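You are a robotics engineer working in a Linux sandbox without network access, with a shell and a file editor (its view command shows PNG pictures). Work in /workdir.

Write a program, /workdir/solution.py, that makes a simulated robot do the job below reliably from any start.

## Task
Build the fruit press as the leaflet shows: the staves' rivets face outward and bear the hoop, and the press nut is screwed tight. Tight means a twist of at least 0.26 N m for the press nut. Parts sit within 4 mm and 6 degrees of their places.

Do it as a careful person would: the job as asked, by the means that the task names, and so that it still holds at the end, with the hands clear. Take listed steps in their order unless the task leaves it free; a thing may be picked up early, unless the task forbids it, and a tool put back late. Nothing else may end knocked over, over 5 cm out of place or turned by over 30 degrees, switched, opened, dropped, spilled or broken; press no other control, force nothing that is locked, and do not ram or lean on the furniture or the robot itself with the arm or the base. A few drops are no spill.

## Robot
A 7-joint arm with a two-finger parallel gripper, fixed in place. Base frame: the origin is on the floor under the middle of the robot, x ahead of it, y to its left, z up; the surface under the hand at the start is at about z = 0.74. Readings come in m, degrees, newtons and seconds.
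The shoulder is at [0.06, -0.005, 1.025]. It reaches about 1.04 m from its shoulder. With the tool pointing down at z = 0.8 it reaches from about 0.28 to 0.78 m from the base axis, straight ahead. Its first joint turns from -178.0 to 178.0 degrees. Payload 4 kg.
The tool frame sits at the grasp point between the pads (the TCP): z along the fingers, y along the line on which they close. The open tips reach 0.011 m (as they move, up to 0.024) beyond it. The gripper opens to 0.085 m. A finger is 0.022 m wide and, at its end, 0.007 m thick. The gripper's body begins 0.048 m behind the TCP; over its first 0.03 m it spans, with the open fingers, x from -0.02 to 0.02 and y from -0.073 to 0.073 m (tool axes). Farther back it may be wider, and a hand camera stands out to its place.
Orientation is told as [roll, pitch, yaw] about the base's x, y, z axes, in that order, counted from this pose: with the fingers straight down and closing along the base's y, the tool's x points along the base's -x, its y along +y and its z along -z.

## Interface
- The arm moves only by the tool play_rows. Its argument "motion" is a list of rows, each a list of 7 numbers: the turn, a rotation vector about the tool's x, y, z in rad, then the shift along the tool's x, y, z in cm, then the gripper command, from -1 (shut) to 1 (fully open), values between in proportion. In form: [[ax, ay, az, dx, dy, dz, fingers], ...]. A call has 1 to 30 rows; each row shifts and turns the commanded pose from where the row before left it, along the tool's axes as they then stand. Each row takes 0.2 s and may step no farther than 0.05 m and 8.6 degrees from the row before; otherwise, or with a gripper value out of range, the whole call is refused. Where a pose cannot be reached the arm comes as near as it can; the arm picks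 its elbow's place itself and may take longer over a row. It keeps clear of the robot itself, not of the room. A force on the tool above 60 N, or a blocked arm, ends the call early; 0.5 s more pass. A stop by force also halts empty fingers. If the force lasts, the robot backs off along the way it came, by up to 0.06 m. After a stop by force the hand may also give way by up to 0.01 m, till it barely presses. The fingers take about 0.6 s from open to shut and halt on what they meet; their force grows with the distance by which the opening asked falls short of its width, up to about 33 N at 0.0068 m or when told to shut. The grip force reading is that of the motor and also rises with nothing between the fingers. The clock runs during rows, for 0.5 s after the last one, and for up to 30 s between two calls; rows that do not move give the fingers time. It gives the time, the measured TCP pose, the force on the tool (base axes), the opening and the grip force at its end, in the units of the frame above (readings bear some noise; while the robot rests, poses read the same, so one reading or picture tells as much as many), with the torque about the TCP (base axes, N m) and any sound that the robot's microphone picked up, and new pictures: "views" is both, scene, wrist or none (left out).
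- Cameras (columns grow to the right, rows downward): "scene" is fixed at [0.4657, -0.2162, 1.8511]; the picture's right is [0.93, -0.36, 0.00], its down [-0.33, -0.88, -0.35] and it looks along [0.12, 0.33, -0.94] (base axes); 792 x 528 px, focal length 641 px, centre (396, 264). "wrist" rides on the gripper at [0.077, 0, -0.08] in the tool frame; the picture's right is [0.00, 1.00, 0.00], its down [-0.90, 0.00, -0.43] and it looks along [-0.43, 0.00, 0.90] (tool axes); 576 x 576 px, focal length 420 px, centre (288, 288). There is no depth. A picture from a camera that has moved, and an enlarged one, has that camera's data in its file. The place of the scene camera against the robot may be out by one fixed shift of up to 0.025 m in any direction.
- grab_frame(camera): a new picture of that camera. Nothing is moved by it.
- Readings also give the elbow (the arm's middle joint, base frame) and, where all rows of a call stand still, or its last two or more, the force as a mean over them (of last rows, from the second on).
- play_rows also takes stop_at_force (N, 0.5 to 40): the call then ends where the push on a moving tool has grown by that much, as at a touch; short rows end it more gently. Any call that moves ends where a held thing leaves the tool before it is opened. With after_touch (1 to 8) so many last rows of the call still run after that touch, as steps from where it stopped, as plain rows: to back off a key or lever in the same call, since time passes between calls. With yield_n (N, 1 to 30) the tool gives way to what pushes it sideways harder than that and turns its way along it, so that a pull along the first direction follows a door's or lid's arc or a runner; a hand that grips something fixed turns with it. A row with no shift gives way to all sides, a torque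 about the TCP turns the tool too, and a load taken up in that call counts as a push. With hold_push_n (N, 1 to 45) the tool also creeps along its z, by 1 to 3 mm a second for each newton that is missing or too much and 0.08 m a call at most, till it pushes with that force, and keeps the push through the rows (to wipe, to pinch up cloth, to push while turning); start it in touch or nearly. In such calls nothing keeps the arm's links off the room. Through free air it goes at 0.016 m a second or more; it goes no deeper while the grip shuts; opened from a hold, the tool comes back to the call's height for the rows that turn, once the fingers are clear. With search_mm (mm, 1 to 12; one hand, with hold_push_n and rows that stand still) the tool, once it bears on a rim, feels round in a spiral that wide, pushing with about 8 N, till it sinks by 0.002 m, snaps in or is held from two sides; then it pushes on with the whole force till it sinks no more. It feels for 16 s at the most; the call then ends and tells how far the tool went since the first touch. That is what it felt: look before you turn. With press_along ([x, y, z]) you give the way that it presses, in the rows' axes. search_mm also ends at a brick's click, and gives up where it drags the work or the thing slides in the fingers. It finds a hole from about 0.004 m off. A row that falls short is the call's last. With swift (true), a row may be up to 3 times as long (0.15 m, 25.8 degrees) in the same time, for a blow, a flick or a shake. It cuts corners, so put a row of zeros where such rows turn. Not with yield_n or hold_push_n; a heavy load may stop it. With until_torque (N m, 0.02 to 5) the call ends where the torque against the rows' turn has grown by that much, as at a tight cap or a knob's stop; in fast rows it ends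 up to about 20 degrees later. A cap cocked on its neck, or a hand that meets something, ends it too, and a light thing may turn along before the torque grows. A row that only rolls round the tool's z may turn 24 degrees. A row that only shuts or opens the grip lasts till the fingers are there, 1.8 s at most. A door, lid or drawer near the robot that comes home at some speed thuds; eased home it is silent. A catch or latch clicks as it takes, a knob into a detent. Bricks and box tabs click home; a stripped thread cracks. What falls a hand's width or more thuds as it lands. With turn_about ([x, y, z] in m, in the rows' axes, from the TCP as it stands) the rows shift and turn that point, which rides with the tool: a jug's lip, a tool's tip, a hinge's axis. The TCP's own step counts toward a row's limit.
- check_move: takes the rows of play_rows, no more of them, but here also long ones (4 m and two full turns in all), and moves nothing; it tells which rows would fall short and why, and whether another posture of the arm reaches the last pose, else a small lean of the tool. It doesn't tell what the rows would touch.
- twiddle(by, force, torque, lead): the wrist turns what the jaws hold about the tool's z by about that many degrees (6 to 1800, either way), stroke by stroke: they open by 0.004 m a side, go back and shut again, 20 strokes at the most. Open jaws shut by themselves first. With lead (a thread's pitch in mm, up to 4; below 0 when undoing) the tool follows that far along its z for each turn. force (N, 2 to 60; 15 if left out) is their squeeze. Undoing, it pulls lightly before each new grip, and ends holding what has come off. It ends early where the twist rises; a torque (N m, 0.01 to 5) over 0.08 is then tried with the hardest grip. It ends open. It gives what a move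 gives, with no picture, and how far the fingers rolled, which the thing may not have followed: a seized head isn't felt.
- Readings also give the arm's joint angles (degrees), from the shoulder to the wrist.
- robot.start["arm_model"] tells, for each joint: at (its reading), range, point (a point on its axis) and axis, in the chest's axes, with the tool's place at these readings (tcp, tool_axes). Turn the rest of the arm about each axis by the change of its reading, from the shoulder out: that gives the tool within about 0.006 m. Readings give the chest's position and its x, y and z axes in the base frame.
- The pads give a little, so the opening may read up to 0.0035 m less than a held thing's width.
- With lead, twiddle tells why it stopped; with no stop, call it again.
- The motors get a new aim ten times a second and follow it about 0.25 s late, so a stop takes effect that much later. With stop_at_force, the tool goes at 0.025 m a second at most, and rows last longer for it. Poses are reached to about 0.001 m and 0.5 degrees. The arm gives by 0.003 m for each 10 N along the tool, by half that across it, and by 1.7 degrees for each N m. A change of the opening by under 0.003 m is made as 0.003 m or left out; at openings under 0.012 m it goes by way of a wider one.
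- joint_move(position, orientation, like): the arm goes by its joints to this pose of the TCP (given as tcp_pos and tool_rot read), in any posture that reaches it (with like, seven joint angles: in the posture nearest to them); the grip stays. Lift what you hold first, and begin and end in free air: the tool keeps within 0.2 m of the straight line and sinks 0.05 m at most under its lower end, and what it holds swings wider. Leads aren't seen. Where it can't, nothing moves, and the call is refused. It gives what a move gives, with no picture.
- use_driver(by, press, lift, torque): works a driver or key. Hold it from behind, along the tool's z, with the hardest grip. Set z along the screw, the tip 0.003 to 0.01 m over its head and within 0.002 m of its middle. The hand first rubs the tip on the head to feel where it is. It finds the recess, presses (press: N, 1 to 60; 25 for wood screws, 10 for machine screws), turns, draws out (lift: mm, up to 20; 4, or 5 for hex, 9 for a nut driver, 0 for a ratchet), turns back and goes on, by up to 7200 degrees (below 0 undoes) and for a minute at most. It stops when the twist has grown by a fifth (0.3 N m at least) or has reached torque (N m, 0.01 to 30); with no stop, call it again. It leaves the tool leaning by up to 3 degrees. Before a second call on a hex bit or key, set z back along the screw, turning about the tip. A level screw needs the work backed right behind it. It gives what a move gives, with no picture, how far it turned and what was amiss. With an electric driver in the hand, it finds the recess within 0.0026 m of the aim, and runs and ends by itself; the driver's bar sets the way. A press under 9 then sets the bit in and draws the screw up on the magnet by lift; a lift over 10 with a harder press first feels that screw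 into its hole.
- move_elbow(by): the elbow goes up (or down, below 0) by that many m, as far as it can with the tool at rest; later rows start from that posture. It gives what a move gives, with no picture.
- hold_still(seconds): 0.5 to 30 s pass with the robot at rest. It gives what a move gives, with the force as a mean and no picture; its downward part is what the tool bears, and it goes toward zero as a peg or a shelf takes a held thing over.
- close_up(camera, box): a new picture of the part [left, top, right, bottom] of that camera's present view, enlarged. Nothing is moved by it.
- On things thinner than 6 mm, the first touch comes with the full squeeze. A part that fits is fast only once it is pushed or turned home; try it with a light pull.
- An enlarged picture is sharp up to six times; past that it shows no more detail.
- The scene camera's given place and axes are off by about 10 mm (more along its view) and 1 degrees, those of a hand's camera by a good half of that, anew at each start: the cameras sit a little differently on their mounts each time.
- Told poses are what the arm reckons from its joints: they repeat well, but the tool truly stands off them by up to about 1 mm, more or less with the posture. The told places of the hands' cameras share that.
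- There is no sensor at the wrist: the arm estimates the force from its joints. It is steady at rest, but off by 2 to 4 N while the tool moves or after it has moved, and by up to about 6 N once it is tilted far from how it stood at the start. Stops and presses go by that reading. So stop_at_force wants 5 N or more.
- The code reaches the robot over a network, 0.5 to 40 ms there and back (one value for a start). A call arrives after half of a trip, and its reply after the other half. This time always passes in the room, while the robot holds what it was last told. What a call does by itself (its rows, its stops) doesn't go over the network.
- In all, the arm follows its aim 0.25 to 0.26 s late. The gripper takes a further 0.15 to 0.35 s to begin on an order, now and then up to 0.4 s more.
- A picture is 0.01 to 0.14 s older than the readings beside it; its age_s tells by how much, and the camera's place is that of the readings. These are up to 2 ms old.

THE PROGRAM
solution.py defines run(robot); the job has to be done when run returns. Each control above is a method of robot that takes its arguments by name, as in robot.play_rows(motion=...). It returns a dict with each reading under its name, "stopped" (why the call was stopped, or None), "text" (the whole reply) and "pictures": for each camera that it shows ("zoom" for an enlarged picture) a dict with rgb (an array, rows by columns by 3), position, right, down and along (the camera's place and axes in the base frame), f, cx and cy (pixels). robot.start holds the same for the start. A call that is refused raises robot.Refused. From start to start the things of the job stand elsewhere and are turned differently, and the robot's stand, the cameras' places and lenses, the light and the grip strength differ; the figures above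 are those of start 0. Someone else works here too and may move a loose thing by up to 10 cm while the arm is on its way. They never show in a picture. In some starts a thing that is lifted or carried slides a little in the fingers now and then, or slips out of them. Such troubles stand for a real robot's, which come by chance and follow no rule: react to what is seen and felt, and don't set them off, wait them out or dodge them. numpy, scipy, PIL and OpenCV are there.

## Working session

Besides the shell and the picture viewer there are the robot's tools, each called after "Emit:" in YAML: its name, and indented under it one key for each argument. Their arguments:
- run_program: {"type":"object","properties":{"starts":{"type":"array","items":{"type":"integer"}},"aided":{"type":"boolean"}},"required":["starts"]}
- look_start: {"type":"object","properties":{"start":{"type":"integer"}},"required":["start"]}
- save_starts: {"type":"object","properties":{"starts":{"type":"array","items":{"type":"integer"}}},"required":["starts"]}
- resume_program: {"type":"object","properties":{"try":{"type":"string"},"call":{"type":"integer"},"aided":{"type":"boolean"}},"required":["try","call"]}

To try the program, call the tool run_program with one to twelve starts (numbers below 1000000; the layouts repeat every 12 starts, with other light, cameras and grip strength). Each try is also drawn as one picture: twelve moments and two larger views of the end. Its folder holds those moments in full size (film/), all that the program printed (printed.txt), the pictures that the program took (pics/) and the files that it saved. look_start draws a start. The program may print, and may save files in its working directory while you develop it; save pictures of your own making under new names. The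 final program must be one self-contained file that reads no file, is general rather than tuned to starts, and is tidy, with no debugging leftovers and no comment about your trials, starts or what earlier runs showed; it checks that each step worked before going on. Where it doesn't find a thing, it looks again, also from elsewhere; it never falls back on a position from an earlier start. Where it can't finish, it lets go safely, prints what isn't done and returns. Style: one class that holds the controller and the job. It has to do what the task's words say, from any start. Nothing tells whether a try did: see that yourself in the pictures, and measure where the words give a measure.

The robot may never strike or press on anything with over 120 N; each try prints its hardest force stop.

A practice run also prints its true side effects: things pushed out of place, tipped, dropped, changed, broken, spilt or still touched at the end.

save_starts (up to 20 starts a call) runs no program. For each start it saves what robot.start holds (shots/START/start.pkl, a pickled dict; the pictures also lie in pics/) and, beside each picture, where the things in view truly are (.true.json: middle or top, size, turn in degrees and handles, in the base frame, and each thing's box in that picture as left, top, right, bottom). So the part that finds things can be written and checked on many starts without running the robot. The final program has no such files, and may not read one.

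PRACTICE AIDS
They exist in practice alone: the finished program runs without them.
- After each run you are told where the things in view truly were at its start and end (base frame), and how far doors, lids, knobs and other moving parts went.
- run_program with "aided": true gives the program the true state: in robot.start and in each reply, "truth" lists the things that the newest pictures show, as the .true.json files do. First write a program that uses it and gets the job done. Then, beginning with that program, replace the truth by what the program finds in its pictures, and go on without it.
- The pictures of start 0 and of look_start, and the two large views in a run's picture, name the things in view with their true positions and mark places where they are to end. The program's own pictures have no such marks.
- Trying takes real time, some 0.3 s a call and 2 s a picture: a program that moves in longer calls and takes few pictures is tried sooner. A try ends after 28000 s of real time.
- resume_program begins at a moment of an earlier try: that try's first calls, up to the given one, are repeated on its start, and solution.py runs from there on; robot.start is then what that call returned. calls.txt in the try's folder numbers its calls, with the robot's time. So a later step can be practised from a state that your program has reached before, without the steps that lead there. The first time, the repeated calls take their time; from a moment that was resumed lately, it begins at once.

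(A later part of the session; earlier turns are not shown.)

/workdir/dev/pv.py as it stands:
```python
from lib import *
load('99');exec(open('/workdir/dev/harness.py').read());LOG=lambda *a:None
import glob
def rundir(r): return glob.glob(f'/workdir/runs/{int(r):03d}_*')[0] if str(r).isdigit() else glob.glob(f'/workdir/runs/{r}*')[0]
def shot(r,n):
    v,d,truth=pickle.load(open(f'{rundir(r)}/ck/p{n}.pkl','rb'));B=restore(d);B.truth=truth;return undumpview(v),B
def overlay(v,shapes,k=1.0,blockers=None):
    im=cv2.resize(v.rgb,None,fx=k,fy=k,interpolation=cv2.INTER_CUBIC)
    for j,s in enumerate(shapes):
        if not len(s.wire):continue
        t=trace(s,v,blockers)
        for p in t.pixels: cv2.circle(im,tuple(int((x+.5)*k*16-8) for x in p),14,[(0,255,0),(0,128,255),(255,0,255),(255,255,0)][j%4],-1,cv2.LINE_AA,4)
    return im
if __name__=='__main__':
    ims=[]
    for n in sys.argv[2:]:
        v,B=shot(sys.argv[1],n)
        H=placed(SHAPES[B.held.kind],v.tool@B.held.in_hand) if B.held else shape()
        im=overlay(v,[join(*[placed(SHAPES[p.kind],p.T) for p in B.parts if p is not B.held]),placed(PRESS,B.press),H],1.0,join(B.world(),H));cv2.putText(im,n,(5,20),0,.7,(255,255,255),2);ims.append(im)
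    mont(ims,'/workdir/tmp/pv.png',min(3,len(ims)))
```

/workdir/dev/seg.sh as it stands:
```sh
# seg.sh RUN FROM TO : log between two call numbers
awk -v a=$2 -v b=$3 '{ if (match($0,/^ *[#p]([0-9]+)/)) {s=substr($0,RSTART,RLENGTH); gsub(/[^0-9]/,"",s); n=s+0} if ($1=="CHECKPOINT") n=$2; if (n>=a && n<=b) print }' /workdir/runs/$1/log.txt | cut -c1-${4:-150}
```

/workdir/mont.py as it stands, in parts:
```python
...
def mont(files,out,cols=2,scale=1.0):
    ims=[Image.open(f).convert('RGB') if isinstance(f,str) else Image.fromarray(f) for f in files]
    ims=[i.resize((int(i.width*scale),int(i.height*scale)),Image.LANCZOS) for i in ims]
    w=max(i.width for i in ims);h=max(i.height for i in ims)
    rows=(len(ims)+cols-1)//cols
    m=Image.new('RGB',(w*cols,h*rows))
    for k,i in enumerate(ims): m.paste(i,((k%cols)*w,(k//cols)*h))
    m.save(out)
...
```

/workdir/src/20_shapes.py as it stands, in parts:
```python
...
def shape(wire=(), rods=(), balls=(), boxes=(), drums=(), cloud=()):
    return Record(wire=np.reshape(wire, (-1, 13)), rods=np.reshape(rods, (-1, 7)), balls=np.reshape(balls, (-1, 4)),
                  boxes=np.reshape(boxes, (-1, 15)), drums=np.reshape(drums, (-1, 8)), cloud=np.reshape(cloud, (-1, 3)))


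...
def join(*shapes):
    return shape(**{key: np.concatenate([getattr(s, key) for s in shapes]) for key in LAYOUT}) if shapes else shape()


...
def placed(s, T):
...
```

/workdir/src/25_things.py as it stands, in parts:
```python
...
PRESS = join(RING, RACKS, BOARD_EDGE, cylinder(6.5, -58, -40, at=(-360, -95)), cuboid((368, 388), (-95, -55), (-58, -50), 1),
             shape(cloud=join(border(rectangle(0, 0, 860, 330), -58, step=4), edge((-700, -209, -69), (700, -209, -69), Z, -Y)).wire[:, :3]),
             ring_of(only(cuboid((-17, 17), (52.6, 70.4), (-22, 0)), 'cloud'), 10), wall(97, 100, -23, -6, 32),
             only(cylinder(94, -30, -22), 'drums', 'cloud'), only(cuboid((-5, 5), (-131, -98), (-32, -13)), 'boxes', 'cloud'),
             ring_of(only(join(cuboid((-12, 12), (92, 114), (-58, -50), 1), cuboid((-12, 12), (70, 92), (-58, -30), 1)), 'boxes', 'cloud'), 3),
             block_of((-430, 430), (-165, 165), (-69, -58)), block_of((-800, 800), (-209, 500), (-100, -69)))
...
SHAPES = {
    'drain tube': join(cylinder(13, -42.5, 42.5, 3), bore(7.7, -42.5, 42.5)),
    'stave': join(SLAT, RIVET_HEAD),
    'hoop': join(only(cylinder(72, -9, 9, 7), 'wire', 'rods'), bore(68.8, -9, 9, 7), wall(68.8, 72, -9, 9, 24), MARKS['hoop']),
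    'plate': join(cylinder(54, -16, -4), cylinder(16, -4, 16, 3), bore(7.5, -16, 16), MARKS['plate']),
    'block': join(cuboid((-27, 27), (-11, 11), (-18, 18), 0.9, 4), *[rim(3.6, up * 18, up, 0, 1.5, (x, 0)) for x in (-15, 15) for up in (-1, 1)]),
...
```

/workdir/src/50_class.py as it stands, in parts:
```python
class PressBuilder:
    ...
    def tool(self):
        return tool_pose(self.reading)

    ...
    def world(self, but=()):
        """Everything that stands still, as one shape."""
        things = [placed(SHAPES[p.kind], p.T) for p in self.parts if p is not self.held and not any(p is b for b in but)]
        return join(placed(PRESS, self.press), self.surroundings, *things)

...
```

```bash
cd /workdir; sh dev/seg.sh 021_start2 128 157; echo; sh dev/seg.sh 021_start2 1225 1250
```

```text
   #128 r3  t200.2 F[0.0, 1.1, 0.2] Mz-0.07 w38.7 z0.8856  
   #129 r2  t201.3 F[0.2, 0.0, 1.3] Mz-0.13 w38.7 z0.9336  
  p131 confirm stave credit 0.76 [-0.1, 0.0, 0.4] [-0.0, -0.0, 0.2] [ 4.1 -5.1 -2.9 -2.9]
CHECKPOINT 131  clock 202.3 real 212 cpu 50 rss 579 {'play': 124, 'hold': 20, 'grab': 17, 'clos': 3}
MOVE stave>rack firm c3.8 w30 g4 l26/60 sure True to [-217.0, 95.0, -3.0] from [-146.1, -30.6, -48.6]
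   #132 r25  t209.5 F[-0.4, 1.1, 1.5] Mz-0.05 w36.0 z0.8494  
  p134 confirm stave credit 0.87 [-0.4, 3.3, 0.3] [0.0, -0.0, 0.0] [  0.4 -18.8 -15.5  -3. ]
   #135 r2  t211.5 F[-0.5, 1.0, 1.1] Mz-0.06 w36.0 z0.8132  
   #136 r5 stop_a=8 t213.1 F[0.0, 1.2, 1.5] Mz-0.11 w36.0 z0.7938  
   #137 r4 stop_a=6 t214.4 F[0.1, 2.2, 1.5] Mz-0.05 w36.0 z0.7865  
   #138 r1  t215.6 F[-0.5, 1.7, 1.2] Mz-0.14 w30.0 z0.7868  
   #139 r4 stop_a=20 t216.9 F[-0.1, 0.3, -0.4] Mz-0.11 w30.0 z0.7992  
   #140 r13  t220.2 F[-0.2, 0.7, 0.6] Mz-0.02 w30.0 z0.9441  
   #141 r19  t225.4 F[0.6, -2.6, 1.3] Mz-0.04 w30.0 z0.9074  
  p143 hold credit 0.54 [0.0, 0.7, 0.0] [0.3, -0.0, 0.5]
   #144 r1  t227.4 F[0.0, -1.7, 2.0] Mz-0.02 w30.0 z0.9012  
  bring 38.0 -> [-0.2, -0.2, -0.4] [0.1, -0.3, 38.1]
   #145 r4 stop_a=8 t228.7 F[0.9, -2.4, 0.5] Mz-0.07 w30.0 z0.8861  
  bring 23.0 -> [0.1, 0.3, 0.0] [0.1, -0.1, 22.8]
  p147 hold credit 0.60 [-0.0, -1.1, -0.0] [-0.9, 0.0, -1.0]
  p147 sight [0.2, -0.2, 0.0]
   #148 r2 stop_a=6 t230.9 F[0.3, -2.3, 0.6] Mz-0.04 w30.0 z0.883  
  bring 20.5 -> [0.2, -0.2, -0.0] [-0.8, -0.1, 20.0]
   #149 r2 stop_a=6 t231.8 F[0.2, -3.1, 0.6] Mz0.1 w30.0 z0.8816  
  bring 18.0 -> [-0.2, 0.1, -0.0] [0.9, -0.1, 18.5]
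   #150 r12 stop_a=6 t234.8 F[0.1, -2.0, 0.9] Mz-0.1 w30.0 z0.8697  
  bring 7.0 -> [-0.2, 0.1, -0.0] [-0.9, 0.3, 6.6]
   #151 r10 stop_a=7 t237.3 F[2.1, -2.4, 1.8] Mz-0.03 w30.0 z0.8605  
  bring -3.0 -> [0.3, -0.1, -0.0] [0.3, 0.5, -2.5]
   #152 r1  t238.5 F[2.1, -2.5, 2.0] Mz-0.01 w38.7 z0.8605  
   #153 r3  t239.6 F[1.1, -2.3, 1.7] Mz-0.08 w38.7 z0.8704  
   #154 r2  t240.6 F[0.3, -1.4, 0.3] Mz-0.2 w38.7 z0.8948  
  p156 confirm stave credit 0.25 [0.0, 0.0, 0.0] [0.0, 0.0, 0.0] [  0.4 -18.8 -15.5  -3. ]
TROUBLE 156 RuntimeError('the stave is not where it was')
CHECKPOINT 156  clock 241.6 real 250 cpu 51 rss 579 {'play': 156, 'hold': 23, 'grab': 19, 'clos': 3}
SEARCH stave 0 [-217.0, 95.0, -3.0]
   #157 r14  t245.1 F[-0.9, -1.4, 1.2] Mz-0.11 w38.7 z0.9388  

   #1225 r2  t1887.8 F[-0.6, 0.7, 1.1] Mz-0.05 w46.0 z0.9954  
   #1226 r5 stop_a=8 t1889.3 F[-0.3, 1.0, 0.1] Mz0.01 w46.0 z0.974  
   #1227 r5 stop_a=6 t1890.8 F[0.2, 0.9, 1.2] Mz0.0 w46.4 z0.966  
   #1228 r1  t1892.5 F[-1.0, 1.1, 1.8] Mz0.11 w32.0 z0.9659  
   #1229 r30 hold_p=8 until_=0.55 t1896.9 F[0.5, 0.8, 0.2] Mz-0.04 w31.6 z0.9621 stopped in row 14: the torque grew by the amount asked; the commanded
   #1231 r2  t1898.8 F[0.3, 0.5, 0.1] Mz0.75 w32.0 z0.9621  
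   #1233 r2  t1900.9 F[1.1, -0.1, 0.1] Mz0.74 w32.0 z0.962  
   hold Mz 0.53
   #1235 r2  t1902.9 F[-1.2, -0.7, 0.1] Mz1.0 w32.0 z0.962  
   hold Mz 0.72
   #1237 r2  t1904.9 F[0.9, -0.5, 0.8] Mz1.08 w32.4 z0.962  
   hold Mz 0.67
   #1239 r2  t1906.9 F[-1.3, 0.5, 0.9] Mz1.27 w32.4 z0.9619  
   hold Mz 0.86
   #1241 r1  t1908.9 F[0.5, 0.5, 0.7] Mz0.02 w41.6 z0.962  
   #1242 r3  t1910.2 F[-0.3, -0.3, -0.1] Mz-0.08 w41.6 z0.9825  
   #1243 r2  t1911.1 F[-0.2, 1.6, -0.3] Mz-0.05 w41.6 z1.032  
CHECKPOINT 1243 end clock 1911.1 real 2282 cpu 155 rss 579 {'play': 1844, 'hold': 172, 'grab': 111, 'clos': 3}
```

```bash
cd /workdir/dev; python3 - <<'E'
from pv import *
ims=[]
for r,ns in (('021_start3',(140,149,153,159)),('021_start2',(134,143,147,156))):
  for n in ns:
    v,B=shot(r,n)
    H=placed(SHAPES[B.held.kind],v.tool@B.held.in_hand) if B.held else shape()
    im=overlay(v,[join(*[placed(SHAPES[p.kind],p.T) for p in B.parts if p is not B.held]),placed(PRESS,B.press),H],1.0,join(B.world(),H));cv2.putText(im,str(n),(5,20),0,.7,(255,255,255),2);ims.append(im)
mont(ims,'/workdir/tmp/pv.png',4,0.85)
E
```

```text
(no output)
```

View /workdir/tmp/pv.png

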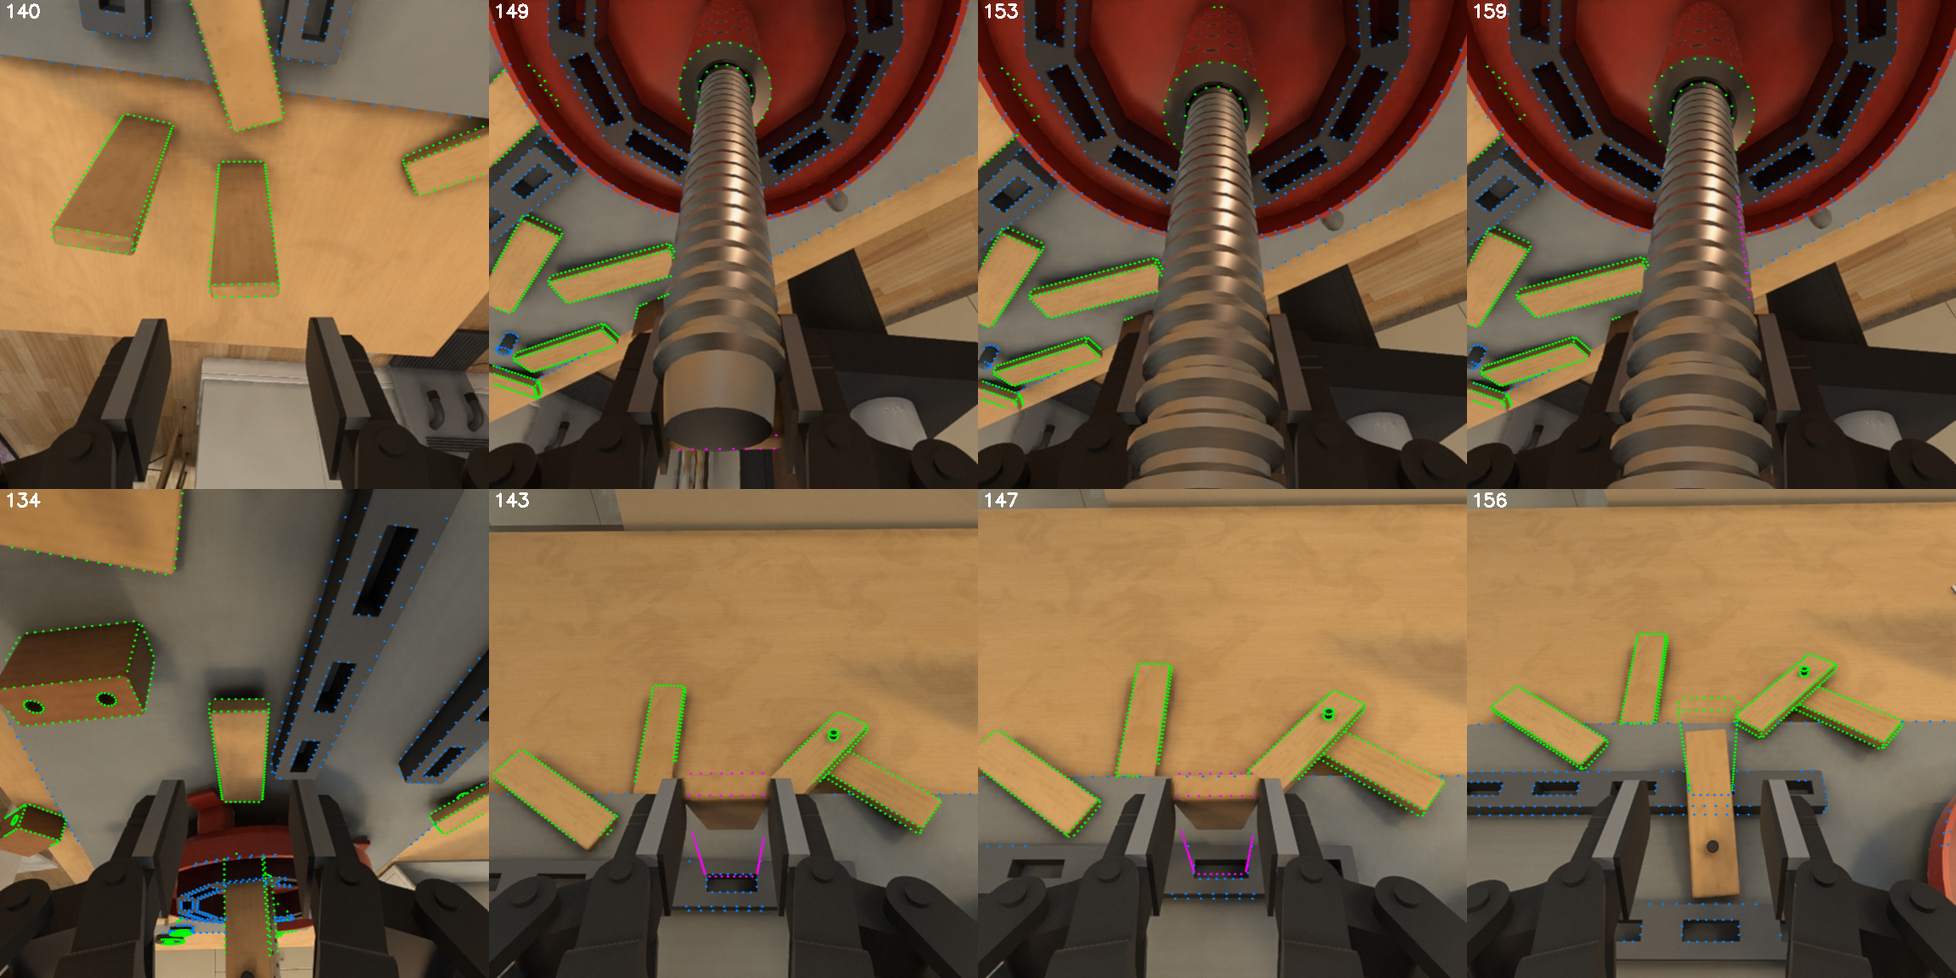

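```bash
cd /workdir; cat > dev/st.py <<'E'
import re,sys,glob,numpy as np
for run in sys.argv[1:]:
  for f in sorted(glob.glob(f'/workdir/runs/{run}*/log.txt')):
    mv='';ends=[];probes=[];k=0
    print('==',f.split('/')[-2])
    for l in open(f):
        if l.startswith('MOVE') or l.startswith('REFUGE'): mv=' '.join(l.split()[1:7]);k=0
        m=re.match(r'\s+p(\d+) hold credit (\S+) (\[.*?\]) (\[.*?\])',l)
        if m:
            c=float(m[2]);r=eval(m[3]);t=eval(m[4])
            if c<.68 or abs(r[1])>2.2 or max(map(abs,t))>2.2: print('  ',m[1],mv,'|',c,r,t)
        if 'sight' in l: k+=1
        m=re.match(r'\s+bring -3.0 -> (\[.*?\]) (\[.*?\])',l)
        if m: ends.append(eval(m[2])[2]);probes.append(k)
    print('  ends',sorted(ends));print('  probes',probes)
E
python3 dev/st.py 021
```

```text
== 021_start10
   520 flat [-200.0, -80.0, -46.1] | 0.77 [-0.0, -3.6, -0.0] [1.3, -0.0, 2.7]
  ends [-0.4, -0.3, -0.2, -0.1, 0.0, 0.0, 0.0, 0.1, 0.1, 0.2, 0.3, 0.5, 0.6, 0.7, 2.4]
  probes [1, 1, 1, 1, 1, 1, 1, 1, 1, 1, 1, 1, 1, 1, 1]
== 021_start2
   143 stave>rack firm c3.8 w30 g4 l26/60 | 0.54 [0.0, 0.7, 0.0] [0.3, -0.0, 0.5]
   147 stave>rack firm c3.8 w30 g4 l26/60 | 0.6 [-0.0, -1.1, -0.0] [-0.9, 0.0, -1.0]
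   186 stave>rack firm c3.6 w30 g7 l25/60 | 0.7 [-0.0, -0.2, -0.0] [-3.2, 0.1, 4.8]
   306 stave>press firm c1.1 w30 g7 l15/15 | 0.49 [0.0, -0.0, -0.0] [-0.2, -0.0, 0.1]
   404 stave>press firm c1.3 w30 g7 l0/0 | 0.56 [-0.0, 0.2, 0.0] [0.4, 0.1, -0.2]
   739 stave>press firm c1.7 w9 g7 l15/15 | 0.62 [0.0, 1.1, -0.0] [1.8, -0.1, 0.2]
   743 stave>press firm c1.7 w9 g7 l15/15 | 0.66 [0.2, 0.4, 0.0] [0.1, -0.3, -0.5]
   922 block>press firm c0.7 w54 g7 l15/15 | 0.68 [0.0, 1.5, -0.0] [0.1, -0.0, 4.3]
   948 block>press firm c3.9 w54 g7 l59/30 | 0.54 [0.0, -0.4, -0.0] [0.6, -0.0, 0.5]
   952 block>press firm c3.9 w54 g7 l59/30 | 0.64 [0.0, -0.5, -0.0] [-0.2, -0.0, 0.3]
   958 block>press firm c3.9 w54 g7 l59/30 | 0.65 [0.0, 0.3, -0.0] [-0.0, 0.0, 0.5]
   964 block>press firm c3.9 w54 g7 l59/30 | 0.61 [-0.0, 0.1, -0.0] [0.1, 0.0, 0.8]
   970 block>press firm c3.9 w54 g7 l59/30 | 0.64 [0.0, 0.5, -0.0] [0.0, -0.0, 0.2]
   976 block>press firm c3.9 w54 g7 l59/30 | 0.65 [0.0, 0.5, -0.0] [0.9, -0.0, 0.2]
   982 block>press firm c3.9 w54 g7 l59/30 | 0.65 [0.0, 0.4, -0.0] [0.3, -0.0, -0.4]
   988 block>press firm c3.9 w54 g7 l59/30 | 0.66 [0.0, 0.3, -0.0] [0.1, -0.0, -0.1]
   1027 thrust disc>press firm c1.5 w58 g7 | 0.65 [-0.0, -2.2, -0.0] [-1.0, -0.0, 6.7]
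  ends [-3.2, -2.5, -1.9, -1.8, -1.0, -0.9, -0.8, -0.7, -0.7, -0.6, -0.2, -0.2, -0.0, -0.0, 0.1, 0.1, 0.2, 0.5, 0.5, 0.6, 0.7, 0.8, 0.8, 0.8, 0.8, 1.0, 1.2, 1.2, 1.2]
  probes [1, 1, 1, 1, 1, 1, 1, 1, 1, 1, 1, 1, 1, 1, 1, 1, 1, 1, 1, 2, 1, 1, 1, 1, 1, 9, 1, 1, 1]
== 021_start3
   149 stave>press firm c1.1 w30 g7 l15/15 | 0.41 [-0.0, 0.0, 0.0] [-0.1, 0.0, -0.2]
   153 stave>press firm c1.1 w30 g7 l15/15 | 0.0 [0.0, 0.0, 0.0] [0.0, 0.0, 0.0]
   159 stave>press firm c1.1 w30 g7 l15/15 | 0.41 [-0.0, 2.1, 0.0] [13.3, 0.0, 14.7]
   169 rack [-385.0, 5.0, -3.0] | 0.58 [-0.0, -3.3, 0.0] [-13.7, 0.0, -12.5]
   220 stave>press firm c1.2 w30 g7 l15/15 | 0.48 [-0.0, 0.0, 0.0] [-0.1, 0.0, -0.2]
   224 stave>press firm c1.2 w30 g7 l15/15 | 0.47 [-0.0, 0.2, 0.0] [0.3, 0.1, -0.2]
   230 stave>press firm c1.2 w30 g7 l15/15 | 0.0 [0.0, 0.0, 0.0] [0.0, 0.0, 0.0]
   236 stave>press firm c1.2 w30 g7 l15/15 | 0.5 [-0.1, 0.3, 0.0] [0.4, 0.1, -0.1]
   242 stave>press firm c1.2 w30 g7 l15/15 | 0.0 [0.0, 0.0, 0.0] [0.0, 0.0, 0.0]
   248 stave>press firm c1.2 w30 g7 l15/15 | 0.0 [0.0, 0.0, 0.0] [0.0, 0.0, 0.0]
   258 rack [-385.0, 5.0, -3.0] | 0.72 [0.1, 1.5, -0.0] [-2.0, -0.1, 4.5]
   283 stave>press firm c1.0 w30 g7 l0/0 | 0.72 [-0.2, 3.7, 0.0] [-2.0, 0.2, -0.4]
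   309 stave>rack firm c2.3 w30 g7 l26/60 | 0.63 [0.0, 0.5, 0.0] [0.3, -0.0, 0.2]
   313 stave>rack firm c2.3 w30 g7 l26/60 | 0.66 [0.0, 0.0, 0.0] [0.3, 0.0, -0.1]
   319 stave>rack firm c2.3 w30 g7 l26/60 | 0.67 [0.0, -0.0, 0.0] [0.1, 0.0, -0.0]
   343 stave>press firm c1.2 w30 g7 l15/15 | 0.6 [-0.1, 0.3, 0.0] [0.3, 0.1, -0.4]
   347 stave>press firm c1.2 w30 g7 l15/15 | 0.0 [0.0, 0.0, 0.0] [0.0, 0.0, 0.0]
   456 stave>press firm c1.6 w9 g7 l15/15 | 0.63 [-0.0, -0.0, 0.0] [0.4, 0.0, 0.1]
   550 stave>flat firm c2.0 w30 g7 l11/11 | 0.6 [0.0, -0.2, 0.1] [-0.1, 0.1, 0.7]
   595 stave>press firm c1.7 w9 g7 l15/15 | 0.65 [-0.1, 1.1, 0.0] [2.4, 0.1, 0.3]
   599 stave>press firm c1.7 w9 g7 l15/15 | 0.67 [-0.0, 0.2, -0.0] [0.5, 0.0, -0.4]
   611 stave>press firm c1.7 w9 g7 l15/15 | 0.66 [-0.0, -0.2, -0.0] [-0.2, -0.0, -0.1]
   617 stave>press firm c1.7 w9 g7 l15/15 | 0.67 [0.0, -0.2, 0.0] [-0.1, -0.0, -0.1]
   639 stave>flat firm c2.2 w30 g7 l9/11 | 0.54 [0.0, 0.0, 0.0] [0.7, -0.1, 0.3]
   762 stave>rack firm c2.8 w30 g7 l56/30 | 0.7 [-0.1, 11.6, 0.1] [-1.6, 0.1, 2.7]
   787 stave>rack firm c2.8 w30 g7 l56/30 | 0.71 [0.1, 9.8, -0.1] [-0.7, -0.1, 3.2]
   791 flat [-240.0, -80.0, -46.1] | 0.75 [-0.0, -3.8, 0.0] [-0.0, 0.1, -2.0]
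   812 stave>rack firm c2.8 w30 g7 l56/30 | 0.58 [-0.0, 12.1, 0.0] [-2.3, 0.1, 3.9]
   816 flat [-240.0, -80.0, -46.1] | 0.57 [-0.0, 3.9, 0.0] [-1.7, 0.1, -0.9]
   837 stave>rack firm c2.8 w30 g7 l56/30 | 0.71 [0.2, 10.1, -0.1] [-0.8, -0.3, 1.3]
   862 stave>rack firm c2.8 w30 g7 l56/30 | 0.72 [-0.0, 10.2, 0.0] [-0.9, 0.0, 2.1]
   887 stave>rack firm c2.8 w30 g7 l56/30 | 0.71 [0.1, 11.8, -0.0] [-1.6, -0.1, 2.3]
   912 stave>rack firm c2.8 w30 g7 l56/30 | 0.68 [-0.1, 13.6, 0.0] [-3.3, 0.1, 3.1]
   937 stave>rack firm c2.8 w30 g7 l56/30 | 0.61 [-0.0, 13.7, 0.0] [-3.1, 0.0, 4.9]
   941 flat [-240.0, -80.0, -46.1] | 0.72 [-0.2, -3.9, 0.1] [3.0, 0.3, -4.3]
   962 stave>rack firm c2.8 w30 g7 l56/30 | 0.71 [0.0, 11.7, 0.0] [-1.4, -0.0, 2.5]
   966 flat [-240.0, -80.0, -46.1] | 0.75 [0.0, -4.3, -0.0] [0.1, -0.0, -0.5]
   987 stave>rack firm c2.8 w30 g7 l56/30 | 0.65 [-0.1, 13.7, 0.1] [-3.2, 0.2, 5.0]
   991 flat [-240.0, -80.0, -46.1] | 0.73 [-0.1, -3.9, 0.1] [3.0, 0.1, -4.3]
   1012 stave>rack firm c2.8 w30 g7 l56/30 | 0.71 [-0.0, 11.6, 0.0] [-1.6, -0.0, 2.4]
   1037 stave>rack firm c2.8 w30 g7 l56/30 | 0.72 [-0.0, 6.5, 0.0] [0.8, 0.0, 2.3]
   1278 stave>flat firm c2.8 w30 g7 l45/49 | 0.6 [-0.0, 0.1, -0.0] [-0.1, -0.0, -0.0]
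   1373 stave>rack firm c1.6 w30 g7 l15/15 | 0.56 [-0.1, 2.2, -0.0] [-4.1, 0.1, 0.5]
  ends [-1.9, -1.1, -0.8, -0.8, -0.6, -0.5, -0.4, -0.3, -0.3, -0.2, -0.2, -0.2, -0.2, -0.1, -0.1, -0.1, -0.1, -0.0, 0.0, -0.0, 0.1, 0.1, 0.1, 0.1, 0.4, 0.4, 0.4, 0.5, 0.6, 0.6, 0.6, 0.6, 0.6, 0.6, 0.6, 0.7, 0.8, 0.9, 0.9, 1.1, 1.1, 1.1, 1.7, 1.7, 2.0, 2.7, 2.8, 2.8, 3.1, 4.8]
  probes [1, 2, 2, 1, 1, 5, 1, 1, 2, 1, 2, 1, 1, 1, 1, 4, 1, 4, 1, 1, 1, 1, 1, 1, 1, 2, 1, 1, 1, 1, 1, 1, 1, 1, 1, 1, 1, 1, 1, 1, 1, 1, 1, 1, 1, 1, 1, 1, 1, 1]
== 021_start7
   550 stave>flat firm c4.2 w30 g4 l45/45 | 0.44 [-0.0, -19.9, 0.0] [-5.2, 0.0, 1.9]
   553 flat [-220.0, -80.0, -50.5] | 0.5 [-0.0, 0.0, 0.0] [0.1, -0.0, -0.1]
   619 stave>flat firm c1.8 w30 g7 l30/34 | 0.5 [0.0, -0.0, -0.0] [0.3, 0.0, 0.0]
  ends [-2.0, -0.9, -0.7, -0.7, -0.6, -0.3, -0.3, -0.3, -0.3, -0.2, -0.2, -0.2, 0.1, 0.2, 0.3, 0.3, 0.3, 0.4, 0.5, 0.5, 0.7, 0.7, 0.8, 0.9]
  probes [1, 1, 1, 1, 1, 1, 1, 1, 1, 1, 1, 1, 1, 1, 1, 1, 1, 1, 1, 1, 1, 1, 1, 1]
```

```bash
cd /workdir/dev; cat > pv2.py <<'E'
from pv import *
ims=[]
for a in sys.argv[1:]:
  r,ns=a.split(':')
  for n in ns.split(','):
    v,B=shot(r,n)
    H=placed(SHAPES[B.held.kind],v.tool@B.held.in_hand) if B.held else shape()
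    im=overlay(v,[join(*[placed(SHAPES[p.kind],p.T) for p in B.parts if p is not B.held]),placed(PRESS,B.press),H],1.0,join(B.world(),H));cv2.putText(im,str(n),(5,20),0,.7,(255,255,255),2);ims.append(im)
mont(ims,'/workdir/tmp/pv.png',min(4,len(ims)),0.8 if len(ims)>3 else 1)
E
python3 pv2.py 021_start3:778,787,791,595 021_start7:541,550 021_start2:958,988; sh seg.sh 021_start3 775 800
```

```text
   #775 r4  t1103.9 F[-0.5, 0.3, -2.1] Mz0.41 w43.6 z0.815  
  p777 confirm stave credit 0.47 [-0.0, -0.0, -0.2] [-0.1, 0.3, -0.0] [  0.4 -23.2 -23.2  -7.4]
   #778 r2  t1105.9 F[0.7, 2.4, -3.6] Mz-0.09 w43.6 z0.792  
   #779 r5 stop_a=8 t1107.4 F[-0.2, 2.1, -2.4] Mz0.0 w43.6 z0.78  
   #780 r4 stop_a=6 t1108.7 F[-0.4, 2.1, -2.1] Mz0.23 w43.6 z0.7756  
   #781 r1  t1110.3 F[0.6, 2.7, -2.2] Mz0.13 w29.9 z0.7756  
   #782 r4 stop_a=20 t1111.7 F[-1.0, 0.7, -2.7] Mz0.25 w29.9 z0.7878  
   #783 r3  t1112.8 F[0.8, 1.0, -2.3] Mz0.11 w29.9 z0.8211  
   #784 r30  t1119.4 F[0.9, 0.6, -0.6] Mz-0.12 w29.9 z0.9688  
   #785 r5  t1120.9 F[0.6, 1.5, -0.5] Mz0.27 w29.9 z0.9017  
  p787 hold credit 0.71 [0.1, 9.8, -0.1] [-0.7, -0.1, 3.2]
TROUBLE 787 RuntimeError('the stave has slid too far in the fingers')
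CHECKPOINT 787  clock 1121.9 real 1312 cpu 102 rss 570 {'play': 935, 'hold': 96, 'grab': 67, 'clos': 3}
REFUGE flat [-240.0, -80.0, -46.1]
   #788 r30  t1129.8 F[0.5, -0.4, -0.4] Mz0.22 w29.9 z0.899  
   #789 r4  t1131.2 F[2.9, 1.6, -2.0] Mz-0.12 w29.9 z0.8352  
  p791 hold credit 0.75 [-0.0, -3.8, 0.0] [-0.0, 0.1, -2.0]
   #792 r2  t1133.2 F[0.7, 2.3, -2.6] Mz-0.03 w29.9 z0.8147  
  bring 30.0 -> [0.1, -0.2, 0.1] [0.3, 0.6, 29.6]
   #793 r5 stop_a=8 t1134.8 F[-0.4, 0.6, -2.1] Mz0.3 w29.9 z0.7911  
  bring 6.0 -> [-0.2, 0.0, -0.2] [0.1, -0.4, 6.0]
   #794 r9 stop_a=5 t1137.1 F[-1.6, 2.6, 1.4] Mz0.08 w29.9 z0.7796  
  bring -7.0 -> [-0.3, -0.3, -0.2] [-0.5, 0.2, -5.2]
   #795 r1  t1138.2 F[-0.5, 3.6, -2.7] Mz-0.02 w38.7 z0.7786  
   #796 r3  t1139.3 F[1.4, 1.9, -1.8] Mz0.03 w38.7 z0.7917  
   #797 r2  t1140.2 F[0.1, 1.1, -2.1] Mz0.07 w38.7 z0.824  
  p799 confirm stave credit 0.48 [-0.0, -0.1, 0.2] [-0.6, 0.3, -0.0] [  0.4 -25.5 -25.4  -9.4]
CHECKPOINT 799  clock 1141.2 real 1342 cpu 107 rss 570 {'play': 957, 'hold': 98, 'grab': 68, 'clos': 3}
MOVE stave>rack firm c2.8 w30 g7 l56/30 sure True to [-329.0, 5.0, -3.0] from [-240.6, -80.2, -49.1]
   #800 r4  t1145.3 F[0.3, 2.5, -0.8] Mz0.17 w43.6 z0.8146  Traceback (most recent call last):
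  File "/workdir/dev/pv2.py", line 6, in <module>
    v,B=shot(r,n)
        ~~~~^^^^^
  File "/workdir/dev/pv.py", line 6, in shot
    v,d,truth=pickle.load(open(f'{rundir(r)}/ck/p{n}.pkl','rb'));B=restore(d);B.truth=truth;return undumpview(v),B
                          ~~~~^^^^^^^^^^^^^^^^^^^^^^^^^^^^^^^^^
FileNotFoundError: [Errno 2] No such file or directory: '/workdir/runs/021_start3/ck/p778.pkl'
```

View /workdir/tmp/pv.png

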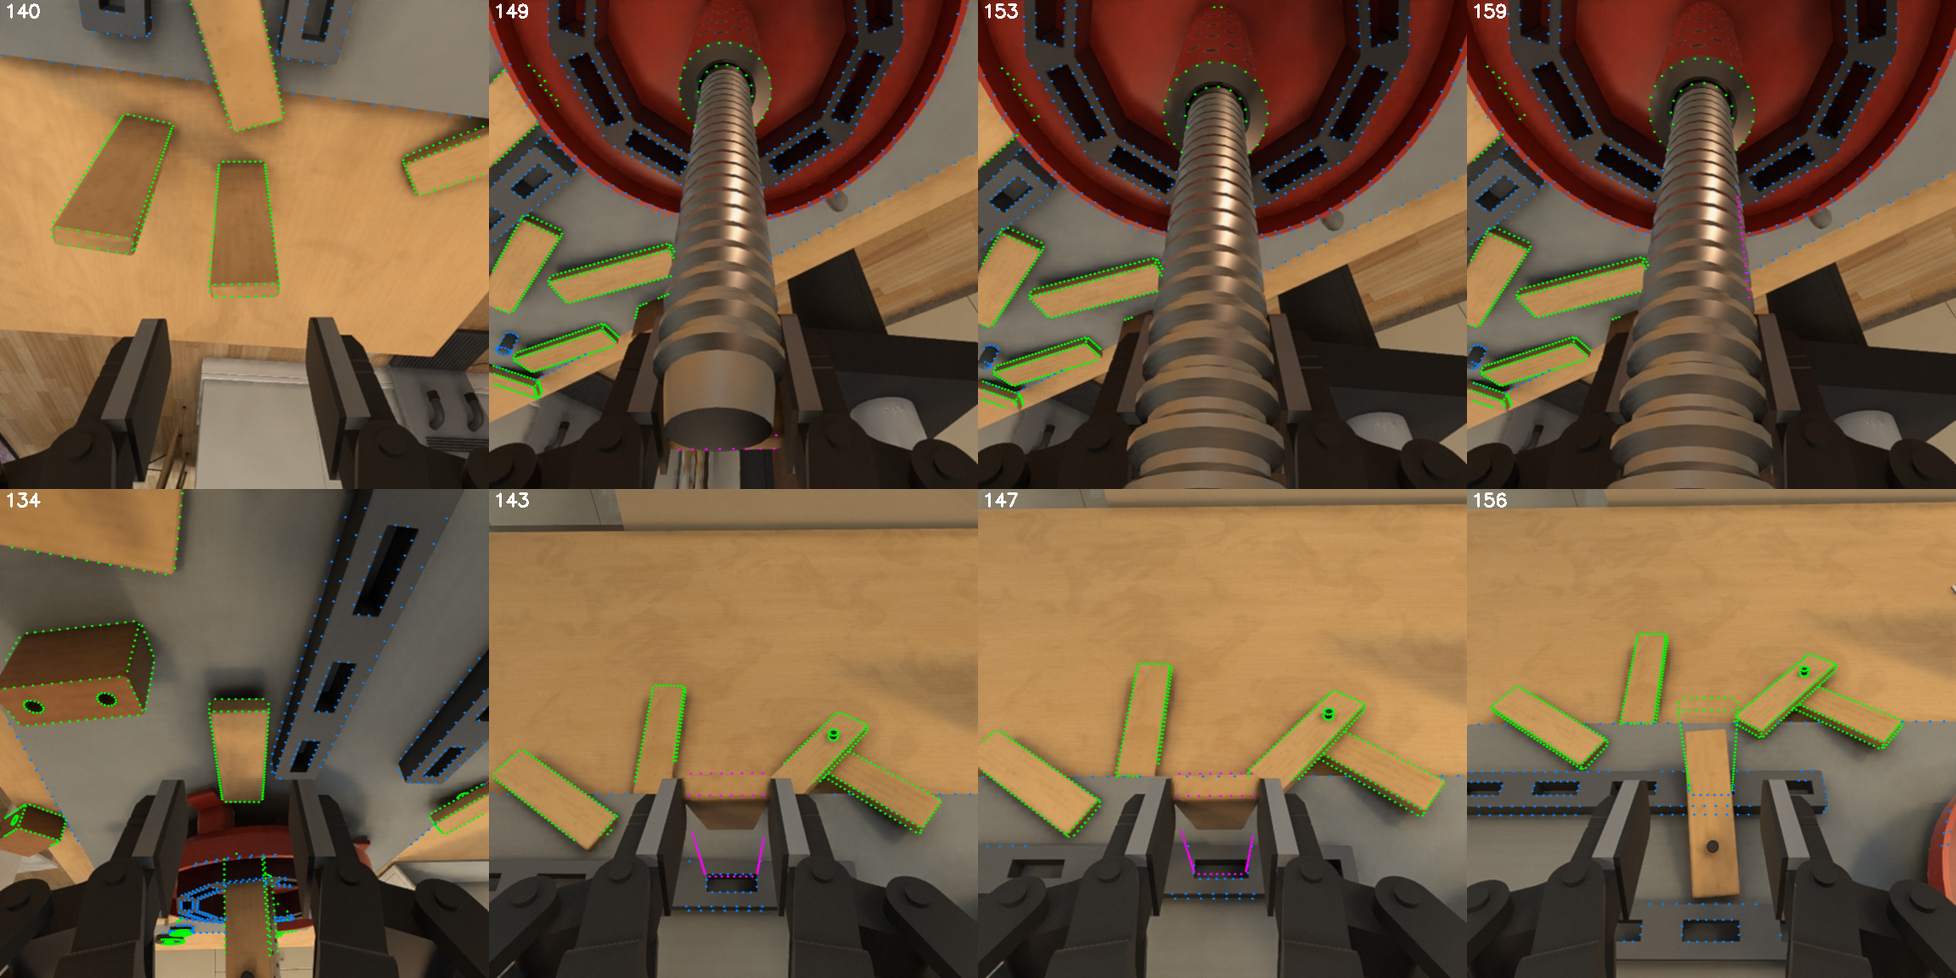

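```bash
cd /workdir/dev; sh seg.sh 021_start7 535 552 | grep -E ' p[0-9]'; python3 pv2.py 021_start3:777,787,791,595 021_start7:$(sh seg.sh 021_start7 535 549 | grep -oE ' p[0-9]+' | tail -1 | tr -d ' p'),550 021_start2:958,988
```

```text
  p538 confirm stave credit 0.55 [0.0, -0.1, 0.2] [-0.2, -0.1, 0.1] [ 6.7 -6.7  0.3  1.9]
  p541 confirm stave credit 0.81 [-0.0, 0.0, -0.0] [-0.0, 0.1, -0.1] [  7.3  -6.   -6.  -18.8]
  p550 hold credit 0.44 [-0.0, -19.9, 0.0] [-5.2, 0.0, 1.9]
```

View /workdir/tmp/pv.png

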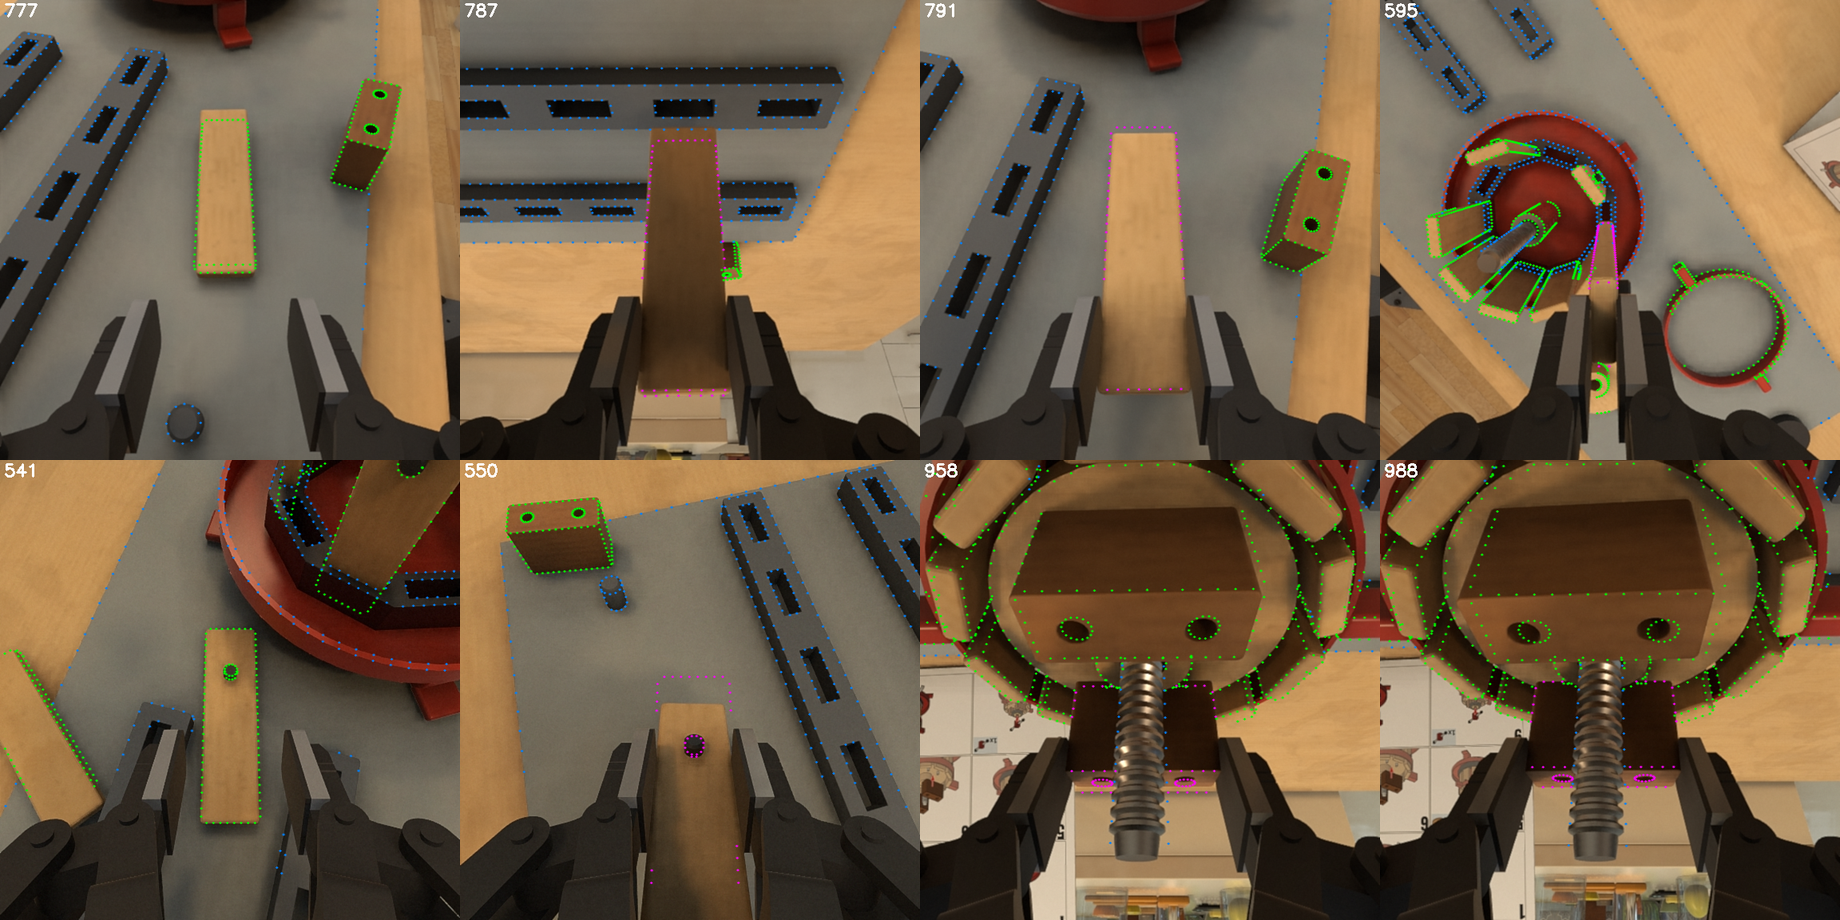

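```bash
cd /workdir/dev; python3 - <<'E'
from pv import *
v,B=shot('021_start3',787)
for t in B.truth[:40]: print({k:v for k,v in t.items() if k!='box'})
print(B.held.T[:3,3],(v.tool@B.held.in_hand)[:3,3])
E
```

```text
{'name': 'press stave', 'centre': [0.552, 0.239, 0.842], 'size': [0.03, 0.015, 0.11], 'yaw': 27.0, 'tilt': 0, 'foot_top_z': [0.787, 0.897]}
{'name': 'press stave', 'centre': [0.569, 0.342, 0.842], 'size': [0.03, 0.015, 0.11], 'yaw': 135.0, 'tilt': 0, 'foot_top_z': [0.787, 0.897]}
{'name': 'press stave', 'centre': [0.513, 0.233, 0.842], 'size': [0.03, 0.015, 0.11], 'yaw': -9.0, 'tilt': 0, 'foot_top_z': [0.787, 0.897]}
{'name': 'press stave', 'centre': [0.478, 0.251, 0.842], 'size': [0.03, 0.015, 0.11], 'yaw': -44.0, 'tilt': 0, 'foot_top_z': [0.787, 0.897]}
{'name': 'press stave', 'centre': [0.296, 0.535, 0.85], 'size': [0.03, 0.015, 0.11], 'yaw': -45.0, 'tilt': 172, 'foot_top_z': [0.794, 0.905]}
{'name': 'press stave', 'centre': [0.46, 0.286, 0.842], 'size': [0.03, 0.015, 0.11], 'yaw': -81.0, 'tilt': 0, 'foot_top_z': [0.787, 0.897]}
{'name': 'press stave', 'centre': [0.587, 0.307, 0.842], 'size': [0.03, 0.015, 0.11], 'yaw': 99.0, 'tilt': 0, 'foot_top_z': [0.787, 0.897]}
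{'name': 'press stave', 'centre': [0.581, 0.267, 0.842], 'size': [0.03, 0.015, 0.11], 'yaw': 62.0, 'tilt': 0, 'foot_top_z': [0.787, 0.897]}
{'name': 'press stave', 'centre': [0.494, 0.354, 0.842], 'size': [0.03, 0.015, 0.11], 'yaw': -153.0, 'tilt': 0, 'foot_top_z': [0.787, 0.897]}
{'name': 'press stave', 'centre': [0.466, 0.326, 0.842], 'size': [0.03, 0.015, 0.11], 'yaw': -117.0, 'tilt': 0, 'foot_top_z': [0.787, 0.897]}
{'name': 'pressing block', 'centre': [0.407, 0.68, 0.758], 'size': [0.054, 0.022, 0.036], 'yaw': -26.0, 'tilt': 0, 'foot_top_z': [0.74, 0.776]}
{'name': 'pressing block', 'centre': [0.279, 0.322, 0.769], 'size': [0.054, 0.022, 0.036], 'yaw': 127.0, 'tilt': 0, 'foot_top_z': [0.751, 0.787]}
{'name': 'drain tube', 'centre': [0.524, 0.297, 0.829], 'size': [0.026, 0.026, 0.085], 'yaw': 137.0, 'tilt': 0, 'foot_top_z': [0.787, 0.872]}
{'name': 'press hoop', 'centre': [0.745, 0.186, 0.76], 'size': [0.196, 0.144, 0.018], 'yaw': -45.0, 'tilt': 0, 'foot_top_z': [0.751, 0.769]}
{'name': 'pressing plate', 'centre': [0.601, 0.106, 0.767], 'size': [0.108, 0.108, 0.032], 'yaw': -45.0, 'tilt': 0, 'foot_top_z': [0.751, 0.783]}
{'name': 'thrust disc', 'centre': [0.858, 0.049, 0.757], 'size': [0.058, 0.058, 0.012], 'yaw': 174.0, 'tilt': 0, 'foot_top_z': [0.751, 0.763]}
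[0.29444668 0.53283487 0.8506542 ] [0.29486004 0.53282475 0.85068957]
```

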